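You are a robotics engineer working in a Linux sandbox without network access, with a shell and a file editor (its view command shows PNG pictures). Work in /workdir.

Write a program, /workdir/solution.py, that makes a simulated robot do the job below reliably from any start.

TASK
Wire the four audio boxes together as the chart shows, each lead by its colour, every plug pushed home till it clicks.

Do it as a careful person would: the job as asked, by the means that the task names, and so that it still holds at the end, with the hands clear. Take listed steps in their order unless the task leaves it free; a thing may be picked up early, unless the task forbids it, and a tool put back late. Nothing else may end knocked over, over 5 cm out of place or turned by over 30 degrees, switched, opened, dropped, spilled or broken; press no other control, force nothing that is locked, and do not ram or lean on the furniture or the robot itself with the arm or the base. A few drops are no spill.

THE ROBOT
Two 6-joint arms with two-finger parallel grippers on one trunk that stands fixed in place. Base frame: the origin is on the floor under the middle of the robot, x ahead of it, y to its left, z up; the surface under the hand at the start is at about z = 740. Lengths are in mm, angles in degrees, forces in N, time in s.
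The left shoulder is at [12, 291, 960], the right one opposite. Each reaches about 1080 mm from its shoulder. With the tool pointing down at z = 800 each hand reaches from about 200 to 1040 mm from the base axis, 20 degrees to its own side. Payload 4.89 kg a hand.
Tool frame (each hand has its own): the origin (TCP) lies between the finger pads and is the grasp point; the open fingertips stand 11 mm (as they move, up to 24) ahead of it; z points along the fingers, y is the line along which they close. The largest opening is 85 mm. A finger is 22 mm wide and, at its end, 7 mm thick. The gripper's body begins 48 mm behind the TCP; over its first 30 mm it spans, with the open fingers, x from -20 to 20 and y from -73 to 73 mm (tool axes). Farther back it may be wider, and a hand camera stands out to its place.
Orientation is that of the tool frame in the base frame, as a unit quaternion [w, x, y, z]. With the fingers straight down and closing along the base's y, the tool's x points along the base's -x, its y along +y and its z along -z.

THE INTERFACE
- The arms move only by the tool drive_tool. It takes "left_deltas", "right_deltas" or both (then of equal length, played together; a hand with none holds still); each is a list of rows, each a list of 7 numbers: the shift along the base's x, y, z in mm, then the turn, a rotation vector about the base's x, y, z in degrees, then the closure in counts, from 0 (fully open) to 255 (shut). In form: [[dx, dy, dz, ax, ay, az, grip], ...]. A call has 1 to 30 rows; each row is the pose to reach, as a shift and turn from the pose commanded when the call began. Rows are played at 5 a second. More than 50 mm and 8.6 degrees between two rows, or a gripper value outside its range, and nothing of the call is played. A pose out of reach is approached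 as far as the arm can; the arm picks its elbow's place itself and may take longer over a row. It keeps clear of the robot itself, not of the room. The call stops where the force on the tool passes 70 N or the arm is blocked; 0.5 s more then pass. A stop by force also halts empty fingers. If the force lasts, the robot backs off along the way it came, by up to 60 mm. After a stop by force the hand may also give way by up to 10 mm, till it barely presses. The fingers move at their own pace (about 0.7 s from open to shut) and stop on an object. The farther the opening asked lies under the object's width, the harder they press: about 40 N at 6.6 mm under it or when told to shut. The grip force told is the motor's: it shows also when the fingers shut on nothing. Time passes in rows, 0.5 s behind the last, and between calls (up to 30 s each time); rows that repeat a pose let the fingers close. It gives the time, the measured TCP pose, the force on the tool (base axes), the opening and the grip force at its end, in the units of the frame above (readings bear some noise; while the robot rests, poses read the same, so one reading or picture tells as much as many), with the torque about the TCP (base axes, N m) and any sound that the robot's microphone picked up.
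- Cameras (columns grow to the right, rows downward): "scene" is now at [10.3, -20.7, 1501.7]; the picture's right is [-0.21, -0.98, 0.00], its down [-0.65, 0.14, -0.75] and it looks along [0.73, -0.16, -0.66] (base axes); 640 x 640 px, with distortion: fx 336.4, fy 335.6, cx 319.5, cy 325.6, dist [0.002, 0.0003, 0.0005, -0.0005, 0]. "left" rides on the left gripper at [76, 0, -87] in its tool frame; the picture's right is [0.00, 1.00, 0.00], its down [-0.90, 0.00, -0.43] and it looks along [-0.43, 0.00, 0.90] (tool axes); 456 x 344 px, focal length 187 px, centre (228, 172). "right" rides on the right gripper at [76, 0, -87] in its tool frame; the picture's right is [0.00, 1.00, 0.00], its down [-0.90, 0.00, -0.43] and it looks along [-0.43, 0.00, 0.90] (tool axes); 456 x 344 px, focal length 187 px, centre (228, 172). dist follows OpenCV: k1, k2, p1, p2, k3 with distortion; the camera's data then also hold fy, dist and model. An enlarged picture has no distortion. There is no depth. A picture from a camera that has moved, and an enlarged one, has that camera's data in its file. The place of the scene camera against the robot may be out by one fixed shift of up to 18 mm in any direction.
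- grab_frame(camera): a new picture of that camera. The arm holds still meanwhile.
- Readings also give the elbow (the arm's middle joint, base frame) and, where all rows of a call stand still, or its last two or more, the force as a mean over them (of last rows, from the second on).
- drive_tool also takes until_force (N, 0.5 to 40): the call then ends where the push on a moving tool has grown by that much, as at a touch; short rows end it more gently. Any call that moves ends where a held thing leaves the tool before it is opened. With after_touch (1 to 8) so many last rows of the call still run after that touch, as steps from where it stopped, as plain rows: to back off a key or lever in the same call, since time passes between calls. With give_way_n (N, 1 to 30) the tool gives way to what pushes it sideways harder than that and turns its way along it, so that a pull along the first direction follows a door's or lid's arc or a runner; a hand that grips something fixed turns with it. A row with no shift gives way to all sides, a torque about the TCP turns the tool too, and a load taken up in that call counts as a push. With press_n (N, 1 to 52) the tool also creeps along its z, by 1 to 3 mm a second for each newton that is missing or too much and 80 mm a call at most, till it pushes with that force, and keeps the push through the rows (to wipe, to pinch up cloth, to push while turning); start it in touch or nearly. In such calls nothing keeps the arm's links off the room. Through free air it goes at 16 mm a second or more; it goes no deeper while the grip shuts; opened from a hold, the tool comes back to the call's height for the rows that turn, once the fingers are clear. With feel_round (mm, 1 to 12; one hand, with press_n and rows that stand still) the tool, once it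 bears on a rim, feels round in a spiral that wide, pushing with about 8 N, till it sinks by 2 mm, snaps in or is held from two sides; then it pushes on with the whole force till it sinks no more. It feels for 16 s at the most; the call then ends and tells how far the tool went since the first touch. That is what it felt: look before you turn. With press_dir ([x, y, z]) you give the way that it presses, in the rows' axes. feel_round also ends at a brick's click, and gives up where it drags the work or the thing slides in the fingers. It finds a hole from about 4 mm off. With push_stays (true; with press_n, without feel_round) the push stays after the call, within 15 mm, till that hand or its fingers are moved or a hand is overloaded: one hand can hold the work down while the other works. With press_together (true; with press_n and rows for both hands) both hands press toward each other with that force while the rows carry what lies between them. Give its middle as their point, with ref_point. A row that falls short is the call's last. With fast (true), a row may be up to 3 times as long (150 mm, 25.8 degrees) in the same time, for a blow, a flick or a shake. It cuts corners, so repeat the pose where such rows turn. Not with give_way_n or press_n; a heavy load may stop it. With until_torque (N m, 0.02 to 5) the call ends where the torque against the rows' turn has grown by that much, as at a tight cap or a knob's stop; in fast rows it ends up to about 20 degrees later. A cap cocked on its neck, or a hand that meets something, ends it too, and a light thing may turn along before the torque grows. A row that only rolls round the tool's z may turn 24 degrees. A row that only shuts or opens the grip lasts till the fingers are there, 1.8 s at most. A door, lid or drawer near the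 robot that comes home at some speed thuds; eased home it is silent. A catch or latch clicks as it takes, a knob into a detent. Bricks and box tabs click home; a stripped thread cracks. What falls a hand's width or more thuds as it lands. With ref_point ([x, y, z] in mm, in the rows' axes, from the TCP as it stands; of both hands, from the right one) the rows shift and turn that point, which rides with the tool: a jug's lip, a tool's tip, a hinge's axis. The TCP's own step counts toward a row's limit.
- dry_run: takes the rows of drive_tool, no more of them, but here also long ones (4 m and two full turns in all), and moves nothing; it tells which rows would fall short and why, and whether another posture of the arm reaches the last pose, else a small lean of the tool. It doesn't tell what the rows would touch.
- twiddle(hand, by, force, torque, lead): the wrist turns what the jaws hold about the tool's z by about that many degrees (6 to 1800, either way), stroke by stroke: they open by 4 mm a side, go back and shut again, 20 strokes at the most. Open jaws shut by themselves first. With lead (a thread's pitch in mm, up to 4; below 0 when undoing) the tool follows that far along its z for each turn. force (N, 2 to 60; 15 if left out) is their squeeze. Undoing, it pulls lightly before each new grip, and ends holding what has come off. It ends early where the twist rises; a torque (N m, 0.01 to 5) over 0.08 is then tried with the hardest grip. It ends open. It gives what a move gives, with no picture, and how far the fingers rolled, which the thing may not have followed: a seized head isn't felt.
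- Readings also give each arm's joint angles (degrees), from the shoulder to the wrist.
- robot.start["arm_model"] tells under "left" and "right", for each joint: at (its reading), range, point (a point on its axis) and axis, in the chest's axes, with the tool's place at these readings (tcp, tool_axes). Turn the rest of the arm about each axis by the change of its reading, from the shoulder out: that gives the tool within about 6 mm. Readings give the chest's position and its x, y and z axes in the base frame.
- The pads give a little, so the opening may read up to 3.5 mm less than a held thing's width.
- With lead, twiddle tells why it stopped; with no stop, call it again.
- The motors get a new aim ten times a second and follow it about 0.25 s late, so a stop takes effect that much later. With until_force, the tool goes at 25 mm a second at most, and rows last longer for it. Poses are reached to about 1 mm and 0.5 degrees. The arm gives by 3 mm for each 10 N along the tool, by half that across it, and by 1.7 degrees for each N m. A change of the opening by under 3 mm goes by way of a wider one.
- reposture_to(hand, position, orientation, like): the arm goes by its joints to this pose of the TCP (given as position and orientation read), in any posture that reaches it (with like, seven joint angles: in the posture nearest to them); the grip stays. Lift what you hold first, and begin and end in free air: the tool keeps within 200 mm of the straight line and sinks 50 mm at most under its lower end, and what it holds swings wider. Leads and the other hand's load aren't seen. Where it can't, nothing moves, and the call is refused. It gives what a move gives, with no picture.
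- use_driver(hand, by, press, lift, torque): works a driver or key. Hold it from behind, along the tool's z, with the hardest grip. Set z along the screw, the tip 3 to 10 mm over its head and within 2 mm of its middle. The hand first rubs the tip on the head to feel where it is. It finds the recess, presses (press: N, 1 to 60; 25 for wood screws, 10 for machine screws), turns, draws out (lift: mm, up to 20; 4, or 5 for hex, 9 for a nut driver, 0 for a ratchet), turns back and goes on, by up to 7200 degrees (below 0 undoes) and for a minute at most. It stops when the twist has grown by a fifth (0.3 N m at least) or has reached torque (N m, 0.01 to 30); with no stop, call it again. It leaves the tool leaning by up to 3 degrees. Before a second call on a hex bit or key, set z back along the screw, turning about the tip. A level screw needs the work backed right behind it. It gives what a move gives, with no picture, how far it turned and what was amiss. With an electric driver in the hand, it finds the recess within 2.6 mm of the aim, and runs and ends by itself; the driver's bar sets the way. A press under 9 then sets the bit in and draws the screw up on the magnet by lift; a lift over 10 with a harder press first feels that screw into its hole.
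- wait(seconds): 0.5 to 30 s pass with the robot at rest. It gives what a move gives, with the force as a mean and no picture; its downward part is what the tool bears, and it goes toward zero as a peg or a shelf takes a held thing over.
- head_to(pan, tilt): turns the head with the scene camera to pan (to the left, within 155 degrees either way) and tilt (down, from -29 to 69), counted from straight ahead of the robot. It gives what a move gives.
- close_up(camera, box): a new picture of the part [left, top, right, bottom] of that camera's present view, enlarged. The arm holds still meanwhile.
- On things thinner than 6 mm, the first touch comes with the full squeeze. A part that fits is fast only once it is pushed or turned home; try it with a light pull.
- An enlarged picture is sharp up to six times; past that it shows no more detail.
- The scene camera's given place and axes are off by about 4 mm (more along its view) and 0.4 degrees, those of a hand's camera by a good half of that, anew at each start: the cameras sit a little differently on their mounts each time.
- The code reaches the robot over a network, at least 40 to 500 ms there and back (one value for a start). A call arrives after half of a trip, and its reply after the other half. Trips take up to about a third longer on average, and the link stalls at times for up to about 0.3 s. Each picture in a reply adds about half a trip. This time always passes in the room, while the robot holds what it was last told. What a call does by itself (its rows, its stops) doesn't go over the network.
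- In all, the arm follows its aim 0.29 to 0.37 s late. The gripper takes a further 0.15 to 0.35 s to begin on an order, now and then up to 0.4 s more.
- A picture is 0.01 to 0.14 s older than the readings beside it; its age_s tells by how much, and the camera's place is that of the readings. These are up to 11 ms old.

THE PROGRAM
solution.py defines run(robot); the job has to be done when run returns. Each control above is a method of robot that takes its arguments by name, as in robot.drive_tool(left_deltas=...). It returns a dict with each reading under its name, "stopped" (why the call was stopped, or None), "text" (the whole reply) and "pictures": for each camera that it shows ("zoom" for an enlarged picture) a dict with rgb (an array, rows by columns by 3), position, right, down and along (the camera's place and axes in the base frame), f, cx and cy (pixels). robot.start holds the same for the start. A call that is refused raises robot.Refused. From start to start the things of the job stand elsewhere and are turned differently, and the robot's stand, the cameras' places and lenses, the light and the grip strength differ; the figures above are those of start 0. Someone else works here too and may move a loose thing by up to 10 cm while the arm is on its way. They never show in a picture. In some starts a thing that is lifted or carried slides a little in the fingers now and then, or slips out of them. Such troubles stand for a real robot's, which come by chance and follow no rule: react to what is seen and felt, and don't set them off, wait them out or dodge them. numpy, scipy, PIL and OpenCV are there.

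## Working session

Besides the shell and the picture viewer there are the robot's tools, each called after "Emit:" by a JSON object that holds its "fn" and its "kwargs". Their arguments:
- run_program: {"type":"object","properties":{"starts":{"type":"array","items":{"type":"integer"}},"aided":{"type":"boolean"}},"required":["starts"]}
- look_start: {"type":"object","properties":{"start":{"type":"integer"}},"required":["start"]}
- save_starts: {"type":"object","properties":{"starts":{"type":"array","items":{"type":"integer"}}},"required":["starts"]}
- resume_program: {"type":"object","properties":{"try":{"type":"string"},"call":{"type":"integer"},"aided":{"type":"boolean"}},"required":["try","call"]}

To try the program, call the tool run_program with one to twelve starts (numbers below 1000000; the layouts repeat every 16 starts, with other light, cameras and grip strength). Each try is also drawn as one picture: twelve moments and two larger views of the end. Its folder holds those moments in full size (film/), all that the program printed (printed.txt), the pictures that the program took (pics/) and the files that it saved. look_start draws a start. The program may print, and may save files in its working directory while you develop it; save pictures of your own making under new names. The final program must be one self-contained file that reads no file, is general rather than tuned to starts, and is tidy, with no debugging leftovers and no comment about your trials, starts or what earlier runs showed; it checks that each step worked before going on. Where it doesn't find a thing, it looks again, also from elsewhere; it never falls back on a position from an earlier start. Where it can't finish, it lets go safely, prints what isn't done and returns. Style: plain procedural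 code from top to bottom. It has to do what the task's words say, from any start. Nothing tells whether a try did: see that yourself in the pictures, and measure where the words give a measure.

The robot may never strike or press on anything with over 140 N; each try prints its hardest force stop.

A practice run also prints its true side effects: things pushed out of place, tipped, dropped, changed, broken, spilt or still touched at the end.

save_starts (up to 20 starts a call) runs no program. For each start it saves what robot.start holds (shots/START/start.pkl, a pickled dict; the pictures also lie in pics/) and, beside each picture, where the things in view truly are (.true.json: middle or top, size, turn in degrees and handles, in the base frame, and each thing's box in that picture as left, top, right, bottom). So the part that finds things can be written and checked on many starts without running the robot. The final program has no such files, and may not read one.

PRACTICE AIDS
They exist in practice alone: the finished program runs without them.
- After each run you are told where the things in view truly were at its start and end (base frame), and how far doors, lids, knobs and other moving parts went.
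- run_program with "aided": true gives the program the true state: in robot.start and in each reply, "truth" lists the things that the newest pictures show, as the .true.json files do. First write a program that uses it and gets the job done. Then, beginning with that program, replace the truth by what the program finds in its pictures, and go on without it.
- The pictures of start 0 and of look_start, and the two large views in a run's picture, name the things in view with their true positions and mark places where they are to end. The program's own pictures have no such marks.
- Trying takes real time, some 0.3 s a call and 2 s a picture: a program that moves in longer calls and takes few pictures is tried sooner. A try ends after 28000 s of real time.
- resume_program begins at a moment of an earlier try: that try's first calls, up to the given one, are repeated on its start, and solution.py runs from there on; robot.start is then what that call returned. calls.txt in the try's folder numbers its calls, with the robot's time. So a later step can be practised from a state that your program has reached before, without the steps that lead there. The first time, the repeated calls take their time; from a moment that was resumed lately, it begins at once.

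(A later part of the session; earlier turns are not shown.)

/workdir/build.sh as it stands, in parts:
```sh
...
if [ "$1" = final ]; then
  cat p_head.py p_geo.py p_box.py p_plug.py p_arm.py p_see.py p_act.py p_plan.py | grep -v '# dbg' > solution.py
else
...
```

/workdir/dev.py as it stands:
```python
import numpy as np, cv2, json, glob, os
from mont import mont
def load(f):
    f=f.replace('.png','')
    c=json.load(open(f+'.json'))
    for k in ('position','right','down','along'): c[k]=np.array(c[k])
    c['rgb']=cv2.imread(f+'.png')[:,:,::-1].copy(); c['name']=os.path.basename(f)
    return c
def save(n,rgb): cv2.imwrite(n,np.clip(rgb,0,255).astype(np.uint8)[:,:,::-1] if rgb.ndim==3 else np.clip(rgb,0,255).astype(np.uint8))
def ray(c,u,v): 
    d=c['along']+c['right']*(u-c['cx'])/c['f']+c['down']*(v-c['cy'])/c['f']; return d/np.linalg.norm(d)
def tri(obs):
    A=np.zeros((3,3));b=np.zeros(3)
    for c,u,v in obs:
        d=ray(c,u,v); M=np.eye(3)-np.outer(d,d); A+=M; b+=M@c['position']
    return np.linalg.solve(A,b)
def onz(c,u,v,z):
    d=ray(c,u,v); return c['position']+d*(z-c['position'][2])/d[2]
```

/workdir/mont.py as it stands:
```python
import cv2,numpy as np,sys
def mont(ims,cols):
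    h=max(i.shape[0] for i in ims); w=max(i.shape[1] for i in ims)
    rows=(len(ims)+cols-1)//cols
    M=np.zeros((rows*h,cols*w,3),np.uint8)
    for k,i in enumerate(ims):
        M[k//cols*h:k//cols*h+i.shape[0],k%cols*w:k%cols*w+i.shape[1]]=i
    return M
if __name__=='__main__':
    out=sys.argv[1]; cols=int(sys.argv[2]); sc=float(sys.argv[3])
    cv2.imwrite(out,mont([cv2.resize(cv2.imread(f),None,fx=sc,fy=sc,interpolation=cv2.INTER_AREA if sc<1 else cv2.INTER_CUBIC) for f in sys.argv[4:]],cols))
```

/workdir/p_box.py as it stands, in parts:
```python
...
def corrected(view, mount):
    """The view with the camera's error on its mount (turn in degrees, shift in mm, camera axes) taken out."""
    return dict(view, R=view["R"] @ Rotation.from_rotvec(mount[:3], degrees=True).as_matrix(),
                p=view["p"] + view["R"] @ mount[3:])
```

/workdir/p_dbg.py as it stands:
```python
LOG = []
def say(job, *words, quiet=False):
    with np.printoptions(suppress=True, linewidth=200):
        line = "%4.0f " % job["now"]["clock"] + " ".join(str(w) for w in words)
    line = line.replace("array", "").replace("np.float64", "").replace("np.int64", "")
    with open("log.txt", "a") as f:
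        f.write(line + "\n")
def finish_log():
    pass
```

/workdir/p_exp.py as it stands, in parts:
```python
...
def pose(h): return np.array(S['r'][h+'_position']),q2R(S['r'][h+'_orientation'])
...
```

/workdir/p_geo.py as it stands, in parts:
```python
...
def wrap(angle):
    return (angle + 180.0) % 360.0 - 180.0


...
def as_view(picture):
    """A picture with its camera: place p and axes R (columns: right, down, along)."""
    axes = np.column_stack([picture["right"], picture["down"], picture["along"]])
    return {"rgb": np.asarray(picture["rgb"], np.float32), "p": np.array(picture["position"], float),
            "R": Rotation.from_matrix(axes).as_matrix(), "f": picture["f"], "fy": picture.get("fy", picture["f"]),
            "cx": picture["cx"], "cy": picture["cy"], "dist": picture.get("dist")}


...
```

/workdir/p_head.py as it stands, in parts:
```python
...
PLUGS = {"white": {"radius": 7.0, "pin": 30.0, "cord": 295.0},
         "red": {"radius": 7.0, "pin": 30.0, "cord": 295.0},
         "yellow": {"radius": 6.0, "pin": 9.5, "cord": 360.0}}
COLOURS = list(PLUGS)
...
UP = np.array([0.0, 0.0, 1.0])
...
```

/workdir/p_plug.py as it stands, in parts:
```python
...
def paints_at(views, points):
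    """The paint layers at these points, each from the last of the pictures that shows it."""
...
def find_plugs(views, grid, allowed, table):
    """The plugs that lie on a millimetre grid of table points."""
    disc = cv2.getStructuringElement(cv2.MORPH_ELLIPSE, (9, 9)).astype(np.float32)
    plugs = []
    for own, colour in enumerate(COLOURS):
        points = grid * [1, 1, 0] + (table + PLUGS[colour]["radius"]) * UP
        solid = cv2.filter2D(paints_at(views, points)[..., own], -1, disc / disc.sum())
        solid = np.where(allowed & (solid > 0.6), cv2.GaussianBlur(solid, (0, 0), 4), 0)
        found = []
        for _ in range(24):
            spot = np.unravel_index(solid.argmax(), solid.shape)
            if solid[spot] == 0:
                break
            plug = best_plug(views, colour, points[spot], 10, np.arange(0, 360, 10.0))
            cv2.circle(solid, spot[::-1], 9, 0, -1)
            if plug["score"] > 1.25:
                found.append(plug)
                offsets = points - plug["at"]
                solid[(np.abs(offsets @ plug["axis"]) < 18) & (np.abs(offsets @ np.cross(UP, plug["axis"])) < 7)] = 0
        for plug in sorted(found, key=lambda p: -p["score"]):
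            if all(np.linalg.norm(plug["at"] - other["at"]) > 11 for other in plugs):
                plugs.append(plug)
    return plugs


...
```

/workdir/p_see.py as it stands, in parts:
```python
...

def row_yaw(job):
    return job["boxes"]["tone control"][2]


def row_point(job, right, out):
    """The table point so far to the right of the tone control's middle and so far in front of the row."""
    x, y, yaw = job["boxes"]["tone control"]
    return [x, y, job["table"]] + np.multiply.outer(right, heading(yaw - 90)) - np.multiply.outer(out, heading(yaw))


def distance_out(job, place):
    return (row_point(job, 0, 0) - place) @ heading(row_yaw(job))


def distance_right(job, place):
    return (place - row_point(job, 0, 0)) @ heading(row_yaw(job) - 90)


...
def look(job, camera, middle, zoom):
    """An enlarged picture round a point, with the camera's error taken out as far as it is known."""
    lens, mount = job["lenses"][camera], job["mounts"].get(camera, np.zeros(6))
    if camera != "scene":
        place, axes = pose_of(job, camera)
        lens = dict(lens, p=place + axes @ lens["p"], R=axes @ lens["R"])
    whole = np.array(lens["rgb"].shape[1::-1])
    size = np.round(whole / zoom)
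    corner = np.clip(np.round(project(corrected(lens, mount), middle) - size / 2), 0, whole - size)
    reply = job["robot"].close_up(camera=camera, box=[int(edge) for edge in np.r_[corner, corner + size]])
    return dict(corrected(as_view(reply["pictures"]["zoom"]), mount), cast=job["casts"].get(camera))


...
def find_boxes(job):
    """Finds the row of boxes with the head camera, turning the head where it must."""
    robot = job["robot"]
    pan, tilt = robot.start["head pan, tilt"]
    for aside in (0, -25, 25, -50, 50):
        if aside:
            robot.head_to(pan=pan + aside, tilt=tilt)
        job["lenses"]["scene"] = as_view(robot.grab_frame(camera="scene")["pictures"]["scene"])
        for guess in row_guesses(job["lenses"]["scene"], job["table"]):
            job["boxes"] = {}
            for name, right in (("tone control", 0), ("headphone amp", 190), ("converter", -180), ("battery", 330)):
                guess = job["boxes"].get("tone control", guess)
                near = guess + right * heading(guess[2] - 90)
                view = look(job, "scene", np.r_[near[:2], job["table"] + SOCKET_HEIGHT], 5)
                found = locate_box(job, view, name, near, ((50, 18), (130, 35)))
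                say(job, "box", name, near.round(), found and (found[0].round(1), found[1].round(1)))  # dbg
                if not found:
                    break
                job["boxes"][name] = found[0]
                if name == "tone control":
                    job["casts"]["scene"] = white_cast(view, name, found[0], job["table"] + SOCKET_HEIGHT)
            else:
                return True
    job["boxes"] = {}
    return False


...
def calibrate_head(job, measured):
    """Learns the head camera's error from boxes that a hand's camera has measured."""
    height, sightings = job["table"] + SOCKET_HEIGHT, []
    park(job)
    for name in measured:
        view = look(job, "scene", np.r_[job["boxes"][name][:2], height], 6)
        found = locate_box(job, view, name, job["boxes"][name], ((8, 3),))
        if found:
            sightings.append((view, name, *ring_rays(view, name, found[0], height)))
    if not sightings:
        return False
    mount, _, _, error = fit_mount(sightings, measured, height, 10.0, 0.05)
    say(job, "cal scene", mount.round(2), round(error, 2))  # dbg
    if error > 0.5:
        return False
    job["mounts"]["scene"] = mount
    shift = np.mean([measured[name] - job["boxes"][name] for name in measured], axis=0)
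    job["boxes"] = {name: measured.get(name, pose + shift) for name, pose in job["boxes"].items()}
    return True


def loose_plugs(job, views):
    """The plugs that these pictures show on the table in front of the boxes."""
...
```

```bash
cd /workdir && grep -v "^ *[0-9]*    \(conv\|tone\|head\|batt\)\|push\|stop:" runs/009_start16/log.txt | cut -c1-150 | awk 'NR<14 || NR>60' | head -120; ls runs/009_start16/pics | wc -l
```

```text
   4 box tone control [ 853. -180.  -41.] (([ 854.2, -172.3,  -44.8]), ([0.7, 1. , 1. , 1. , 0.8]))
   4 box headphone amp [ 720. -307.  -45.] (([ 718.7, -307.6,  -44.9]), ([1., 1., 1.]))
   4 box converter [981. -45. -45.] (([975.9, -37.8, -41.6]), ([1., 1.]))
   4 box battery [ 622. -406.  -45.] (([ 604.7, -393.4,  -49.3]), ([1., 1.]))
  19 cal right [-0.07 -0.11 -0.12 -0.16  0.31  3.69] 765.39 {'head': ([ 699.8, -310.9,  -45. ])} 0.06 3
  24 cal scene [-0.    0.19 -0.05  5.62 12.55 -3.7 ] 0.04
  24 survey 0 [('r', 2.0), ('r', 2.0), ('r', 2.0), ('r', 2.0), ('y', 2.0), ('y', 2.0), ('y', 2.0), ('y', 2.0)]
  24 order [5, 3, 1, 4] 1.6
  24 yellow s,d,yaw 324 87 -21 -> ('headphone amp', 2) ['right', 22, 0, 452, 7] 
  50   look [ 1.5 -0.3 -0.8] z 5.2 dyaw -2 tilt 4 sc 2.05 fit 0.98
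  57   grip [ 0.  0. 22.  0.] short -0.1 w 11.1
  62   box (([ 0.8, -0.1,  0.2]), ([1. , 0.6, 0.3]))
  62   held [ 0.5  0.1 -1. ] [ 1. -0.  3.] 0.94
 316 yellow s,d,yaw 169 147 13 -> ('tone control', 4) ['right', 22, 0, 592, 7] 
 333   look [0.7 0.8 0.8] z 6.8 dyaw -1 tilt 2 sc 2.05 fit 1.0
 333   blocked False False [40.  -5.  18.4  0. ]
 345   draw 5 [-52.  26.  -2.] [-49.  -4.   0.] short 0.9 w 4.6
 355 survey 5 [('r', 2.0), ('r', 2.0), ('y', 2.0)]
 355 yellow s,d,yaw 198 175 23 -> ('tone control', 4) ['right', 22, 0, 592, 7] 
 369   look [0.3 1.  1. ] z 7.0 dyaw -2 tilt 1 sc 2.05 fit 1.0
 376   grip [37.2 -3.  18.4  0. ] short 0.1 w 11.1
 382   box None
 384   box aside (([1.1, 0.1, 0.2]), ([1. , 1. , 1. , 0.4, 1. ]))
 387   held [-1.7  0.   0.1] [1. 0. 2.] 0.78
 392   in [ 0.2  0.5 -0.4] depth 2.9 [-2.6, 3.2, 1.3]
 396   home True [-0.3 -0.7  0.5] 10
 404 survey 6 [('r', 2.0), ('r', 2.0)]
 404 order [1] 1.3
 404 red s,d,yaw -120 123 5 -> ('tone control', 1) ['right', 22, 0, 756, 7] 
 419   look [ 0.5  1.8 -1.8] z 5.2 dyaw -1 tilt 3 sc 2.05 fit 0.78
 426   grip [ 0.  0. 24.  0.] short 0.9 w 12.8
 431   box (([ 0.8,  0. , -0.2]), ([0.2, 0.8, 0.3, 0.1, 0.4]))
 431   held [ 0.2  0.2 -2.3] [1. 0. 2.] 0.89
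 437   in [-0.4  0.3  0.1] depth 17.5 [1.6, -1.9, -0.3]
 444   home True [-2.3  0.2  0.3] 9
 453 survey 7 [('r', 2.0)]
 453    refused right 29 20 741
 453    refused right 29 10 763
 453    refused right 35 20 733
 453    refused right 22 10 775
 453    refused right 29 30 741
 453    refused right 35 10 760
 453 red s,d,yaw -164 114 55 -> ('converter', 1) ['left', 35, 0, 758, 8] 
 480 cal left [-0.33  0.36 -0.18 -1.44 -0.25 -0.57] 764.72 {'head': ([ 700.1, -311.7,  -44.9])} 0.07 3
 485   look [-0.4 -0.2 -3. ] z 4.7 dyaw -1 tilt 2 sc 2.05 fit 0.82
 492   grip [ 0.  0. 24.  0.] short -0.6 w 12.5
 498   box (([ 0.4, -0.6,  0.6]), ([0.5, 0.6]))
 498   held [-0.2 -0.6 -1.9] [ 1. -0.  2.] 1.0
 504   in [ 0.1 -0.  -0.3] depth 18.4 [5.2, -1.3, -0.8]
 511   home True [ 0.1 -0.2  0. ] 9
 520 survey 8 []
 580 order [2, 0] 4.8
 580 white s,d,yaw -39 69 -7 -> ('headphone amp', 0) ['right', 22, 0, 704, 7] 
 589   look [-0.4  1.   0.4] z 7.4 dyaw -3 tilt 3 sc 1.29 fit 0.86
 596   grip [ 0.  0. 24.  0.] short 0.3 w 13.3
 612 survey 7 [('w', 2.0), ('w', 2.0), ('w', 1.8), ('r', 2.0)]
 612 red s,d,yaw -115 -31 27 -> ('converter', 1) ['right', 15, 0, 701, -23] 
 632   look [-11.9   2.5   3.2] z 10.2 dyaw 0 tilt 1 sc 1.78 fit 0.7
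 634   look [ 1.4  0.4 -1.7] z 8.5 dyaw 0 tilt 0 sc 2.05 fit 0.56
 634   blocked True False [115.2  -3.   20.4   1.5]
 642   draw 6 [-58. -24.  -4.] [-82.  -8.   0.] short 1.1 w 2.6
 655 survey 7 [('w', 2.0), ('w', 2.0), ('w', 1.8), ('w', 1.8), ('r', 2.0)]
 655 red s,d,yaw -99 57 21 -> ('converter', 1) ['right', 22, -30, 717, 5] 
 671   look [-1.1  0.7 -1. ] z 6.0 dyaw -2 tilt 4 sc 2.05 fit 0.78
 678   grip [ 2.6  0.  20.4  0. ] short 0.1 w 12.8
 684   box None
 687   box aside None
 701 survey 7 [('w', 2.0), ('w', 2.0), ('w', 1.8), ('w', 1.8), ('r', 2.0)]
 701 red s,d,yaw -109 32 15 -> ('converter', 1) ['right', 22, -30, 717, 5] 
 718   look [-2.5  0.1 -0.8] z 6.2 dyaw 0 tilt 4 sc 2.05 fit 0.78
 725   grip [ 2.9  0.  20.4  0. ] short 0.3 w 13.1
 731   box None
 734   box aside None
 749 survey 7 [('w', 1.9), ('w', 1.8), ('w', 1.8), ('w', 1.6), ('r', 2.0)]
 749 red s,d,yaw -114 23 19 -> ('converter', 1) ['right', 22, -30, 717, 5] 
 765   look [-1.3  0.5 -0.7] z 6.3 dyaw 0 tilt 4 sc 2.05 fit 0.84
 772   grip [ 2.4  0.  20.4  0. ] short 0.2 w 13.2
 778   box None
 781   box aside None
 797 survey 7 [('w', 2.0), ('w', 1.8), ('w', 1.8), ('w', 1.6), ('r', 2.0)]
 797 red s,d,yaw -191 79 59 -> ('converter', 1) ['right', 22, -30, 717, 5] 
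 813   look [ 1.5 -0.3  0.5] z 7.5 dyaw 0 tilt 2 sc 2.05 fit 0.98
 820   grip [ 0.8  2.  24.   0. ] short -0.4 w 13.2
 826   box None
 829   box aside (([-109.4,  -91.5,  -12.2]), ([1. , 0.4]))
 833   held [1.5 0.1 2. ] [ -3.  -1. -10.] 0.97
 837   in [-3.2 -0.2  2.5] depth -9.3 [-1.3, -0.4, 2.5]
 846   felt [ 5.6 -0.6  7.1] False
 880   home False [43.1  9.9  8.1] 13
 888   box None
 890   box aside None
 904 survey 7 [('w', 2.0), ('w', 2.0), ('w', 2.0), ('w', 1.5), ('r', 2.0)]
 904 red s,d,yaw -37 106 16 -> ('converter', 1) ['right', 22, -30, 719, 1] 
 928   look [-2.   1.1  0.3] z 7.3 dyaw 1 tilt 3 sc 2.05 fit 0.76
 935   grip [20.9  2.  20.4  1.5] short 1.6 w 13.7
 941   box None
 944   box aside None
 960 survey 7 [('w', 2.0), ('w', 2.0), ('w', 2.0), ('w', 1.5), ('r', 2.0)]
 960 red s,d,yaw -134 102 32 -> ('converter', 1) ['right', 22, -30, 719, 1] 
 976   look [-2.5 -0.1 -0. ] z 7.0 dyaw 0 tilt 3 sc 2.05 fit 0.94
 983   grip [ 0.  0. 24.  0.] short -0.1 w 13.4
 988   box None
 991   box aside None
1006 survey 7 [('w', 2.0), ('w', 2.0), ('w', 2.0), ('w', 1.5), ('r', 1.9)]
1006 red s,d,yaw -28 85 -2 -> ('converter', 1) ['right', 22, -30, 719, 1] 
1024   look [-0.9 -1.4 -1.8] z 5.2 dyaw -7 tilt 12 sc 2.05 fit 0.72
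1031   grip [ 0.  0. 24.  0.] short 0.3 w 13.2
1038   box None
1040   box aside None
1056 survey 7 [('w', 2.0), ('w', 2.0), ('w', 2.0), ('w', 1.5), ('r', 1.6)]
1056 red s,d,yaw -145 74 28 -> ('converter', 1) ['right', 22, -30, 719, 1] 
1074   look [-0.5  0.   0.4] z 7.4 dyaw -3 tilt 9 sc 2.05 fit 0.82
1081   grip [ 0.  0. 24.  0.] short 0.3 w 12.9
1086   box None
1089   box aside None
1104 survey 7 [('w', 2.0), ('w', 2.0), ('w', 2.0), ('w', 1.5), ('r', 2.0)]
1104 red s,d,yaw -31 100 6 -> ('converter', 1) ['right', 22, -30, 719, 1] 
1120   look [-1.   1.3 -1. ] z 6.0 dyaw -1 tilt 3 sc 2.05 fit 0.78
1127   grip [ 0.  0. 24.  0.] short -0.5 w 12.6
1133   box None
350
```

View /workdir/runs/009_start16/film.png

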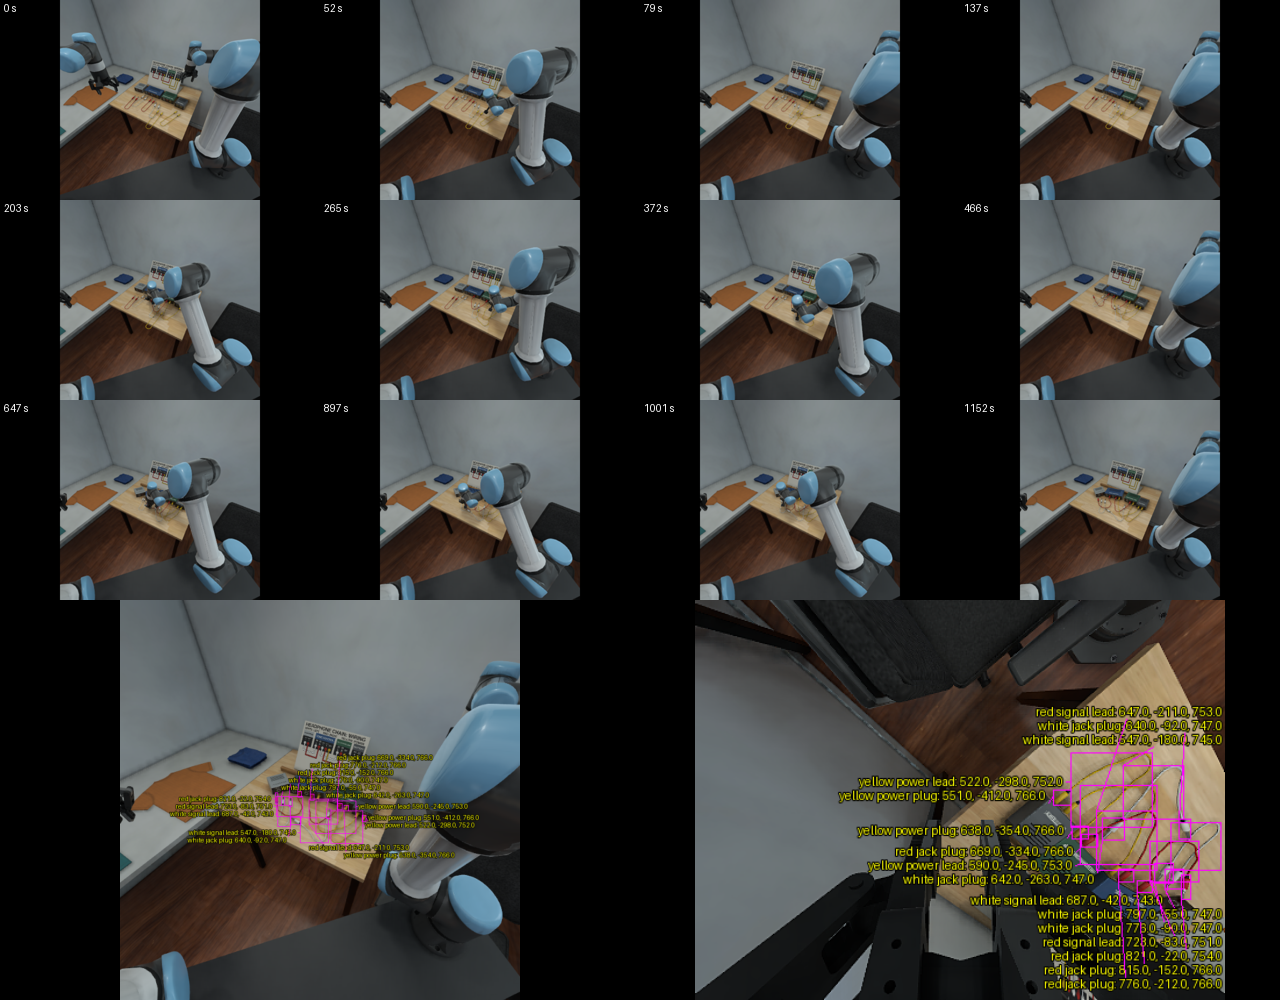

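```bash
cd /workdir && awk '$1>=585 && $1<=640' runs/009_start16/log.txt | cut -c1-200; head -5 runs/009_start16/calls.txt; cat > pics.py <<'E'
import sys,re,glob,os,cv2,numpy as np
from mont import mont
# pics.py run t0 t1 [cols] [scale] [filter]
run=glob.glob('runs/*'+sys.argv[1])[-1]; t0,t1=float(sys.argv[2]),float(sys.argv[3])
cols=int(sys.argv[4]) if len(sys.argv)>4 else 4; sc=float(sys.argv[5]) if len(sys.argv)>5 else 1
T={}
for l in open(run+'/calls.txt'):
    m=re.match(r'\s*(\d+)\D+?([\d.]+) s',l)
    if m: T[int(m[1])]=float(m[2])
ims=[]
for f in sorted(glob.glob(run+'/pics/*.png')):
    n=int(os.path.basename(f).split('_')[0])
    if t0<=T.get(n,-1)<=t1:
        im=cv2.imread(f)
        if len(sys.argv)>6 and (sys.argv[6]=='s')!=(im.shape[0]==640): continue
        k=456*sc/im.shape[1]; im=cv2.resize(im,None,fx=k,fy=k,interpolation=cv2.INTER_AREA)
        cv2.putText(im,f'{n} t={T[n]:.0f}',(4,16),0,.55,(255,0,255),2); ims.append(im)
print(len(ims)); cv2.imwrite('v/a.png',mont(ims[:24],cols))
E
grep -n "close_up" runs/009_start16/calls.txt | head -3
```

```text
 589   look [-0.4  1.   0.4] z 7.4 dyaw -3 tilt 3 sc 1.29 fit 0.86
 596   grip [ 0.  0. 24.  0.] short 0.3 w 13.3
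 612    tone (([-72. , -20.7,  34.4]), ([1. , 0.4, 1. , 0.4, 0.5]))
 612    head (([-23.6, -18.8,   3.7]), ([1. , 0.4, 0.6]))
 612    conv (([-88.8, -18.3,  48.4]), ([1., 1.]))
 612    batt (([-6.5, -6.7,  3.9]), ([0.6, 0.6]))
 612 survey 7 [('w', 2.0), ('w', 2.0), ('w', 1.8), ('r', 2.0)]
 612 red s,d,yaw -115 -31 27 -> ('converter', 1) ['right', 15, 0, 701, -23] 
 632   look [-11.9   2.5   3.2] z 10.2 dyaw 0 tilt 1 sc 1.78 fit 0.7
 634   look [ 1.4  0.4 -1.7] z 8.5 dyaw 0 tilt 0 sc 2.05 fit 0.56
 634   blocked True False [115.2  -3.   20.4   1.5]
1 1.9 s drive_tool
2 4.1 s drive_tool
3 4.2 s grab_frame
4 4.6 s close_up
5 5.5 s close_up
4:4 4.6 s close_up
5:5 5.5 s close_up
6:6 6.1 s close_up
```

```bash
cd /workdir && python pics.py 009_start16 519 618 4 0.9; awk '$2>=590 && $2<=613' runs/009_start16/calls.txt
```

```text
11
289 592.1 s drive_tool
290 594.2 s drive_tool
291 596.2 s drive_tool
292 599.2 s drive_tool
293 602.9 s drive_tool
294 606.3 s drive_tool
295 607.8 s drive_tool
296 611.6 s drive_tool
297 611.8 s close_up
298 612.1 s close_up
299 612.3 s close_up
300 612.6 s close_up
```

View /workdir/v/a.png

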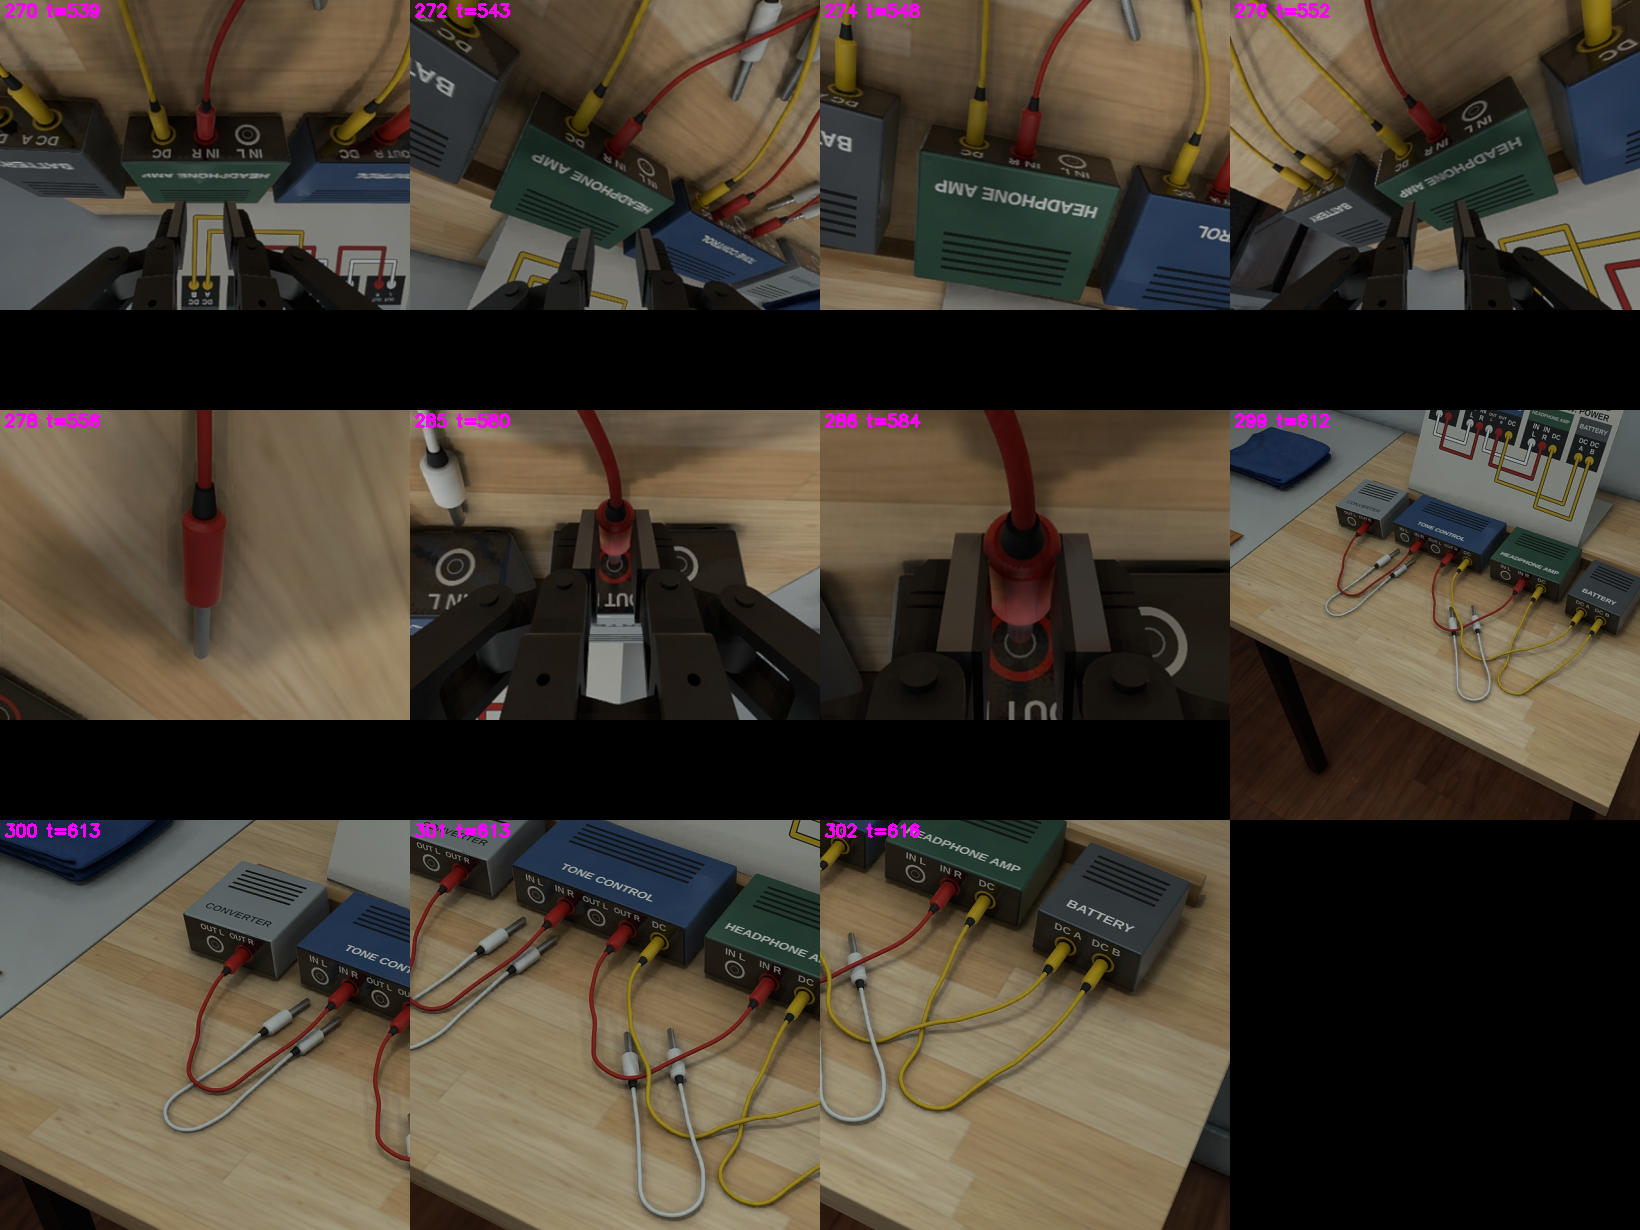

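```bash
cd /workdir && wc -l runs/009_start16/calls.txt; awk '{print $4}' runs/009_start16/calls.txt | sort | uniq -c; cat runs/009_start16/pics/299_zoom.json; python - <<'E'
import re
s=open('pics.py').read()
s=s.replace('''T={}
for l in open(run+'/calls.txt'):
    m=re.match(r'\\s*(\\d+)\\D+?([\\d.]+) s',l)
    if m: T[int(m[1])]=float(m[2])
''','''ts=[float(l.split()[1]) for l in open(run+'/calls.txt') if 'close_up' in l or 'grab_frame' in l]
ns=[int(os.path.basename(f).split('_')[0]) for f in glob.glob(run+'/pics/*.png')]
T=dict(zip(sorted(n for n in ns if n),ts))
''')
open('pics.py','w').write(s)
E
python pics.py 009_start16 585 613 3 1.1
```

```text
533 runs/009_start16/calls.txt
    171 close_up
    329 drive_tool
     32 dry_run
      1 grab_frame
{"position": [5.9, -26.0, 1496.3], "right": [-0.2727, -0.9621, 0.0], "down": [-0.6735, 0.1909, -0.7141], "along": [0.6871, -0.1947, -0.7], "f": 891.1, "cx": 392.1, "cy": 278.4, "age_s": 0.041}5
```

View /workdir/v/a.png

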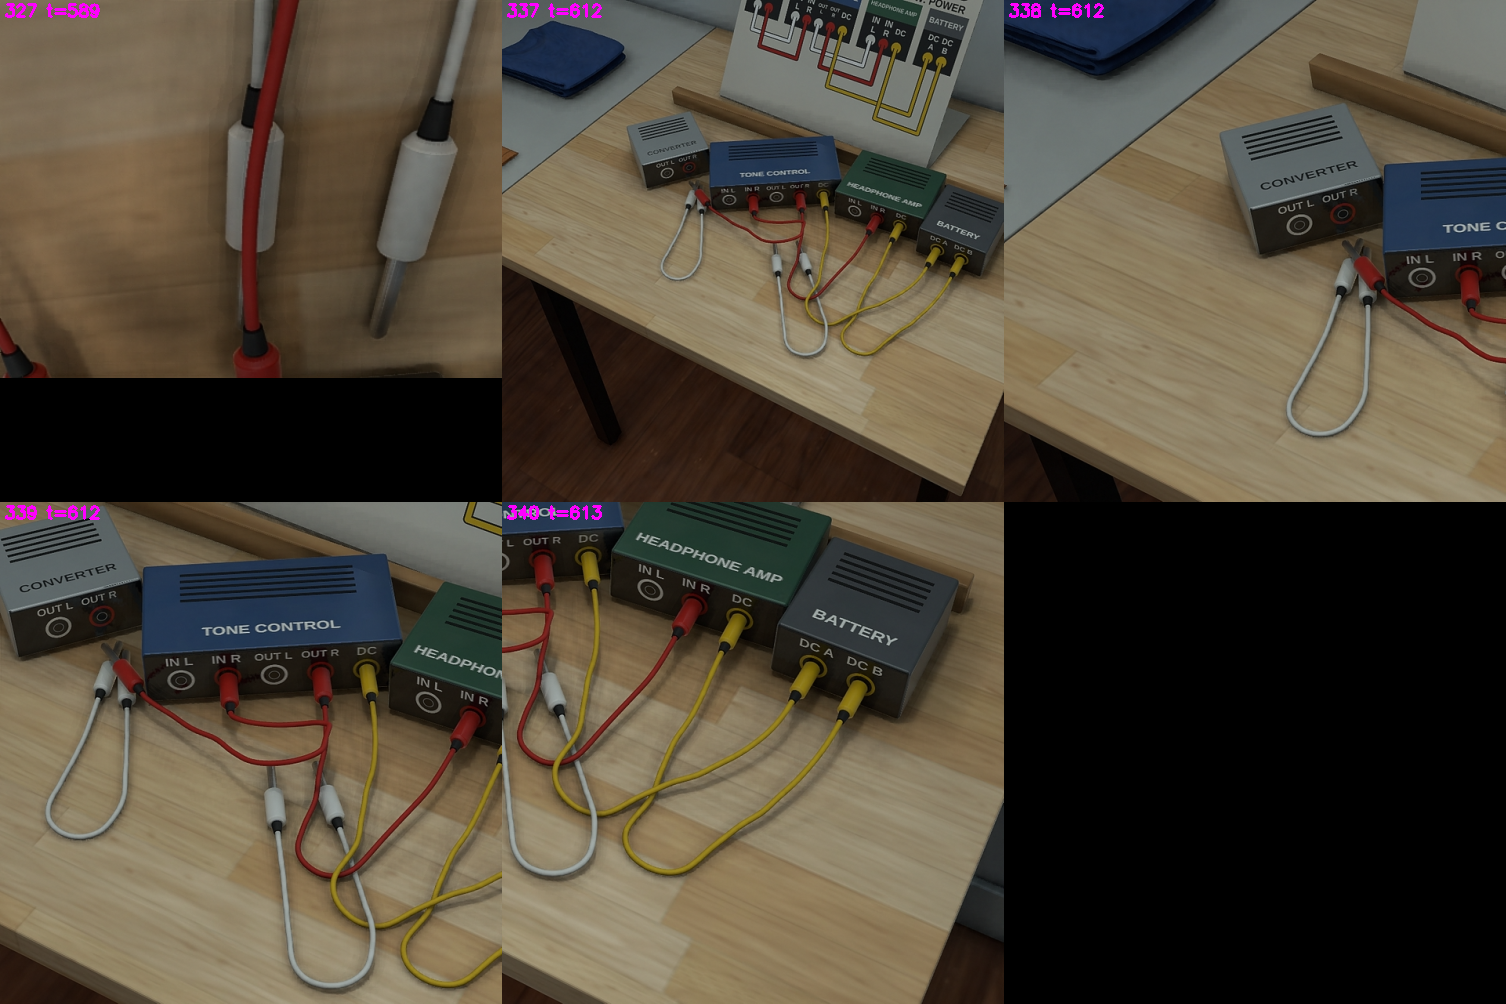

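```bash
cd /workdir && python pics.py 009_start16 330 372 4 .8 && cp v/a.png v/b.png && python pics.py 009_start19 640 662 4 .8 && cp v/a.png v/c.png && python pics.py 009_start19 985 999 4 .8 && python - <<'E'
import cv2,numpy as np
a=[cv2.imread(f'v/{n}.png') for n in 'bca']
cv2.imwrite('v/a.png',np.vstack(a))
E
```

```text
7
5
4
```

View /workdir/v/a.png

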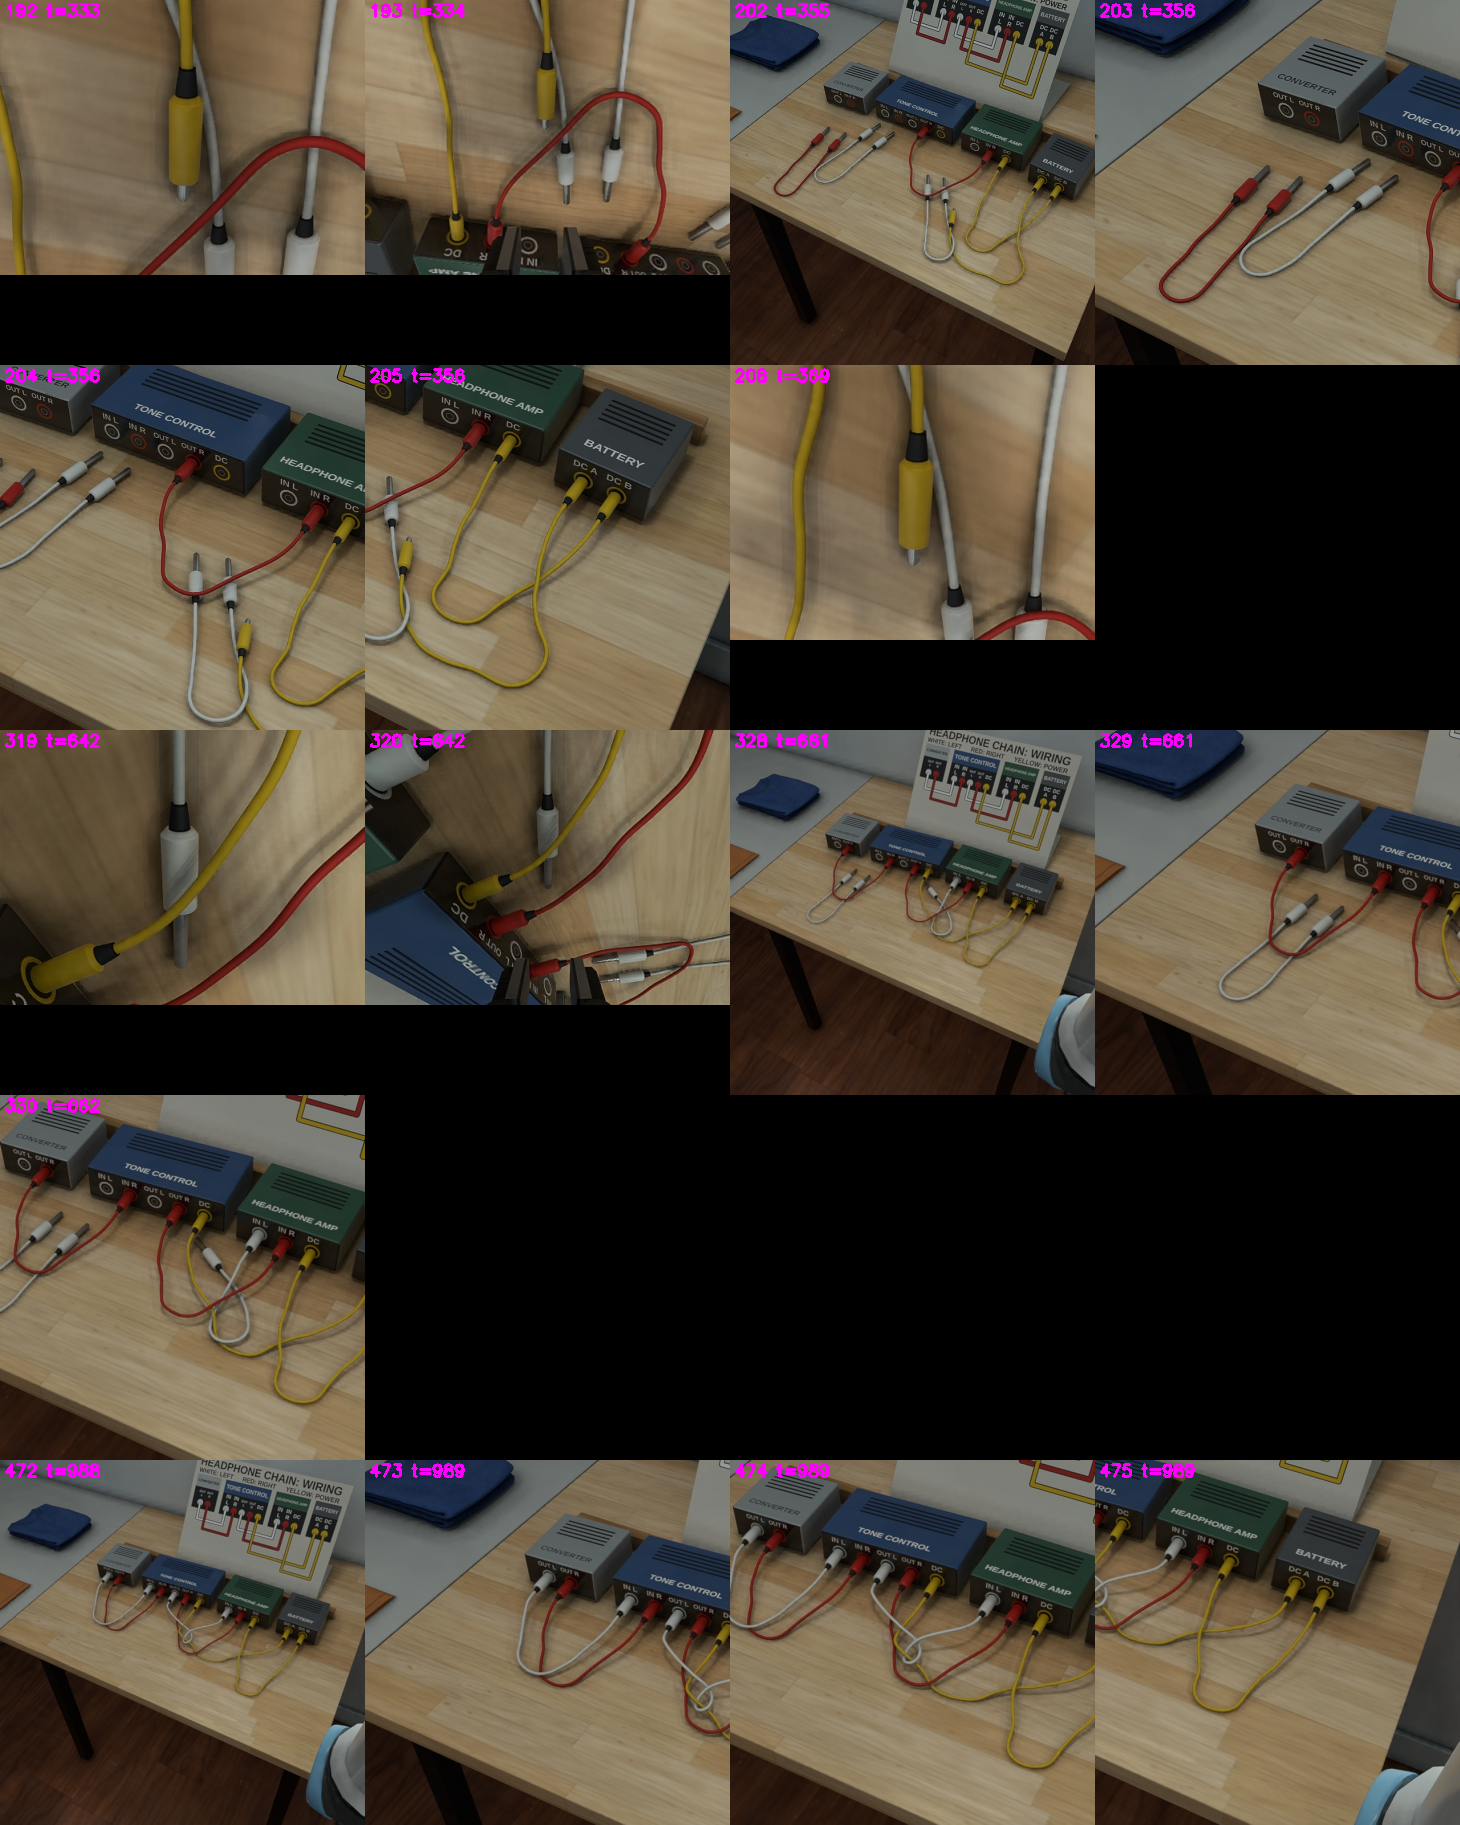

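```bash
cd /workdir && cat >> p_dbg.py <<'E'
SHOTS = [0]
def note(job, view, camera):
    import pickle
    SHOTS[0] += 1
    keep = {k: job[k] for k in ("table", "mounts", "casts", "boxes", "seated", "bystanders", "troubles", "row") if k in job}
    keep["now"] = {k: v for k, v in job["now"].items() if k not in ("pictures", "arm_model")}
    with open("states.pkl", "ab") as f:
        pickle.dump((SHOTS[0], camera, {k: v for k, v in view.items() if k != "rgb"}, keep), f)


E
python - <<'E'
import re
def sub(f,a,b,n=1):
    s=open(f).read(); assert a in s,(f,a); open(f,'w').write(s.replace(a,b) if n==0 else s.replace(a,b,n))
sub('p_see.py','''    return dict(corrected(as_view(reply["pictures"]["zoom"]), mount), cast=job["casts"].get(camera))''','''    view = dict(corrected(as_view(reply["pictures"]["zoom"]), mount), cast=job["casts"].get(camera))
    note(job, view, camera)  # dbg
    return view''')
sub('p_see.py','''def row_yaw(job):
    return job["boxes"]["tone control"][2]
''','''def set_row(job):
    """Fixes the line of the boxes' fronts, from which places on the table are counted."""
    x, y, yaw = job["boxes"]["tone control"]
    job["row"] = (x, y, yaw + np.median([wrap(pose[2] - yaw) for pose in job["boxes"].values()]))


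def row_yaw(job):
    return job["row"][2]
''')
sub('p_see.py','''    x, y, yaw = job["boxes"]["tone control"]
    return [x, y, job''','''    x, y, yaw = job["row"]
    return [x, y, job''')
sub('p_see.py','''            else:
                return True
    job["boxes"] = {}''','''            else:
                set_row(job)
                return True
    job["boxes"] = {}''')
sub('p_see.py','''for name, pose in job["boxes"].items()}
    return True''','''for name, pose in job["boxes"].items()}
    set_row(job)
    return True''')
sub('p_plug.py','''        solid = cv2.filter2D(paints_at(views, points)[..., own], -1, disc / disc.sum())
        solid = np.where(allowed & (solid > 0.6), cv2.GaussianBlur(solid, (0, 0), 4), 0)
''','''        solid = cv2.filter2D(np.ascontiguousarray(paints[..., own]), -1, disc / disc.sum())
        sparse = cv2.blur(solid, (51, 51)) < 0.45
        solid = np.where(allowed & sparse & on_wood & (solid > 0.6), cv2.GaussianBlur(solid, (0, 0), 4), 0)
''')
sub('p_plug.py','''    plugs = []
    for own, colour in enumerate(COLOURS):
        points = grid * [1, 1, 0] + (table + PLUGS[colour]["radius"]) * UP
''','''    paints = paints_at(views, grid * [1, 1, 0] + (table + 6.5) * UP)
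    on_wood = cv2.blur(paints.max(2), (51, 51)) < 0.72
    plugs = []
    for own, colour in enumerate(COLOURS):
        points = grid * [1, 1, 0] + (table + PLUGS[colour]["radius"]) * UP
''')
sub('p_plug.py','for _ in range(24):','for _ in range(30):')
E
cat > rp.py <<'E'
# replay helpers
for f in ('p_head','p_geo','p_box','p_plug','p_arm','p_see','p_act','p_plan'): exec(open(f+'.py').read())
from dev import *
import pickle,time,sys
def say(job,*w,quiet=False): print(*w)
def shots(run):
    run=glob.glob('runs/*'+run)[-1]; out=[]
    files=sorted((f for f in glob.glob(run+'/pics/*_zoom.png')),key=lambda f:int(os.path.basename(f).split('_')[0]))
    with open(run+'/states.pkl','rb') as f:
        try:
            while 1:
                n,cam,v,job=pickle.load(f); out.append(dict(cam=cam,view=v,job=job,t=job['now']['clock'],file=files[n-1] if n<=len(files) else None))
        except EOFError: pass
    return out
def V(s): return dict(s['view'],rgb=cv2.imread(s['file'])[:,:,::-1].astype(np.float32))
def at(S,t,cam=None): 
    S=[s for s in S if cam is None or (s['cam']=='scene')==(cam=='scene')]
    b=min(S,key=lambda s:abs(s['t']-t)); return [s for s in S if s['t']==b['t']]
E
cat > t12.py <<'E'
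exec(open('rp.py').read())
M=np.array([0,.19,-.05,5.62,12.55,-3.7])
def L(n): return dict(corrected(as_view(load(f'runs/009_start16/pics/{n:03d}_zoom.png')),M),cast=(0,.03))
job=dict(table=739.4,seated=set(),boxes={'converter':np.array([954.5,-43.2,-41.9]),'tone control':np.array([834.5,-176.4,-45]),'headphone amp':np.array([700.1,-310.75,-45]),'battery':np.array([586.8,-396,-49.4])}); set_row(job)
for n in (202,299):
    vs=[L(n+k) for k in range(4)]
    t=time.time(); P=loose_plugs(job,vs); print(time.time()-t,[(p['colour'][0],round(p['score'],1),round(distance_right(job,p['at'])),round(distance_out(job,p['at']))) for p in P])
import cProfile; cProfile.run('loose_plugs(job,[L(299+k) for k in range(4)])',sort='cumtime')
E
python t12.py | head -22 | cut -c1-260; python pics.py 009_start16 655 690 4 .8
```

```text
12.916287660598755 [('w', 2.0, -82, 60), ('w', 2.0, -39, 67), ('w', 2.0, 122, 138), ('w', 1.9, 159, 131), ('r', 2.0, -164, 126), ('r', 2.0, -119, 123), ('r', 1.8, 25, -5), ('r', 1.8, 182, -6), ('y', 2.0, 199, 175), ('y', 1.8, 343, 20), ('y', 1.7, 305, 16), ('y
12.792745351791382 [('w', 2.0, -82, 60), ('w', 2.0, -38, 67), ('w', 2.0, 124, 138), ('w', 1.6, 157, 116), ('r', 1.9, -50, -6), ('r', 1.9, 25, -6), ('r', 1.8, -177, 3), ('r', 1.8, 183, -6), ('y', 1.8, 344, 21), ('y', 1.8, 60, -7), ('y', 1.7, 306, 17), ('y', 1.7
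         206584 function calls in 12.757 seconds

   Ordered by: cumulative time

   ncalls  tottime  percall  cumtime  percall filename:lineno(function)
        1    0.000    0.000   12.757   12.757 {built-in method builtins.exec}
        1    0.003    0.003   12.757   12.757 <string>:1(<module>)
        1    0.036    0.036   12.673   12.673 <string>:176(loose_plugs)
        1    0.316    0.316   12.620   12.620 <string>:77(find_plugs)
       90    0.014    0.000   11.785    0.131 <string>:66(best_plug)
      180    0.034    0.000   11.734    0.065 <string>:42(plug_scores)
     1080    0.381    0.000   11.605    0.011 <string>:51(mean)
     1081    3.686    0.003   10.910    0.010 <string>:32(paints_at)
     7505    4.094    0.001    4.687    0.001 <string>:37(project)
     4324    0.579    0.000    3.625    0.001 <string>:49(in_view)
     3181    0.177    0.000    3.227    0.001 <string>:55(sample)
     3181    1.288    0.000    1.288    0.000 {remap}
     1260    0.006    0.000    0.758    0.001 {method 'mean' of 'numpy.ndarray' objects}
     1272    0.064    0.000    0.753    0.001 _methods.py:117(_mean)
     5934    0.742    0.000    0.742    0.000 {method 'reduce' of 'numpy.ufunc' objects}
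6Traceback (most recent call last):
  File "/workdir/t12.py", line 8, in <module>
    import cProfile; cProfile.run('loose_plugs(job,[L(299+k) for k in range(4)])',sort='cumtime')
                     ~~~~~~~~~~~~^^^^^^^^^^^^^^^^^^^^^^^^^^^^^^^^^^^^^^^^^^^^^^^^^^^^^^^^^^^^^^^^
    return _pyprofile._Utils(Profile).run(statement, filename, sort)
           ~~~~~~~~~~~~~~~~~~~~~~~~~~~~~~^^^^^^^^^^^^^^^^^^^^^^^^^^^
    self._show(prof, filename, sort)
    ~~~~~~~~~~^^^^^^^^^^^^^^^^^^^^^^
    prof.print_stats(sort)
    ~~~~~~~~~~~~~~~~^^^^^^
    pstats.Stats(self).strip_dirs().sort_stats(*sort).print_stats()
    ~~~~~~~~~~~~~~~~~~~~~~~~~~~~~~~~~~~~~~~~~~~~~~~~~~~~~~~~~~~~~^^
    self.print_line(func)
    ~~~~~~~~~~~~~~~^^^^^^
    print(f8(ct), end=' ', file=self.stream)
    ~~~~~^^^^^^^^^^^^^^^^^^^^^^^^^^^^^^^^^^^
BrokenPipeError: [Errno 32] Broken pipe
```

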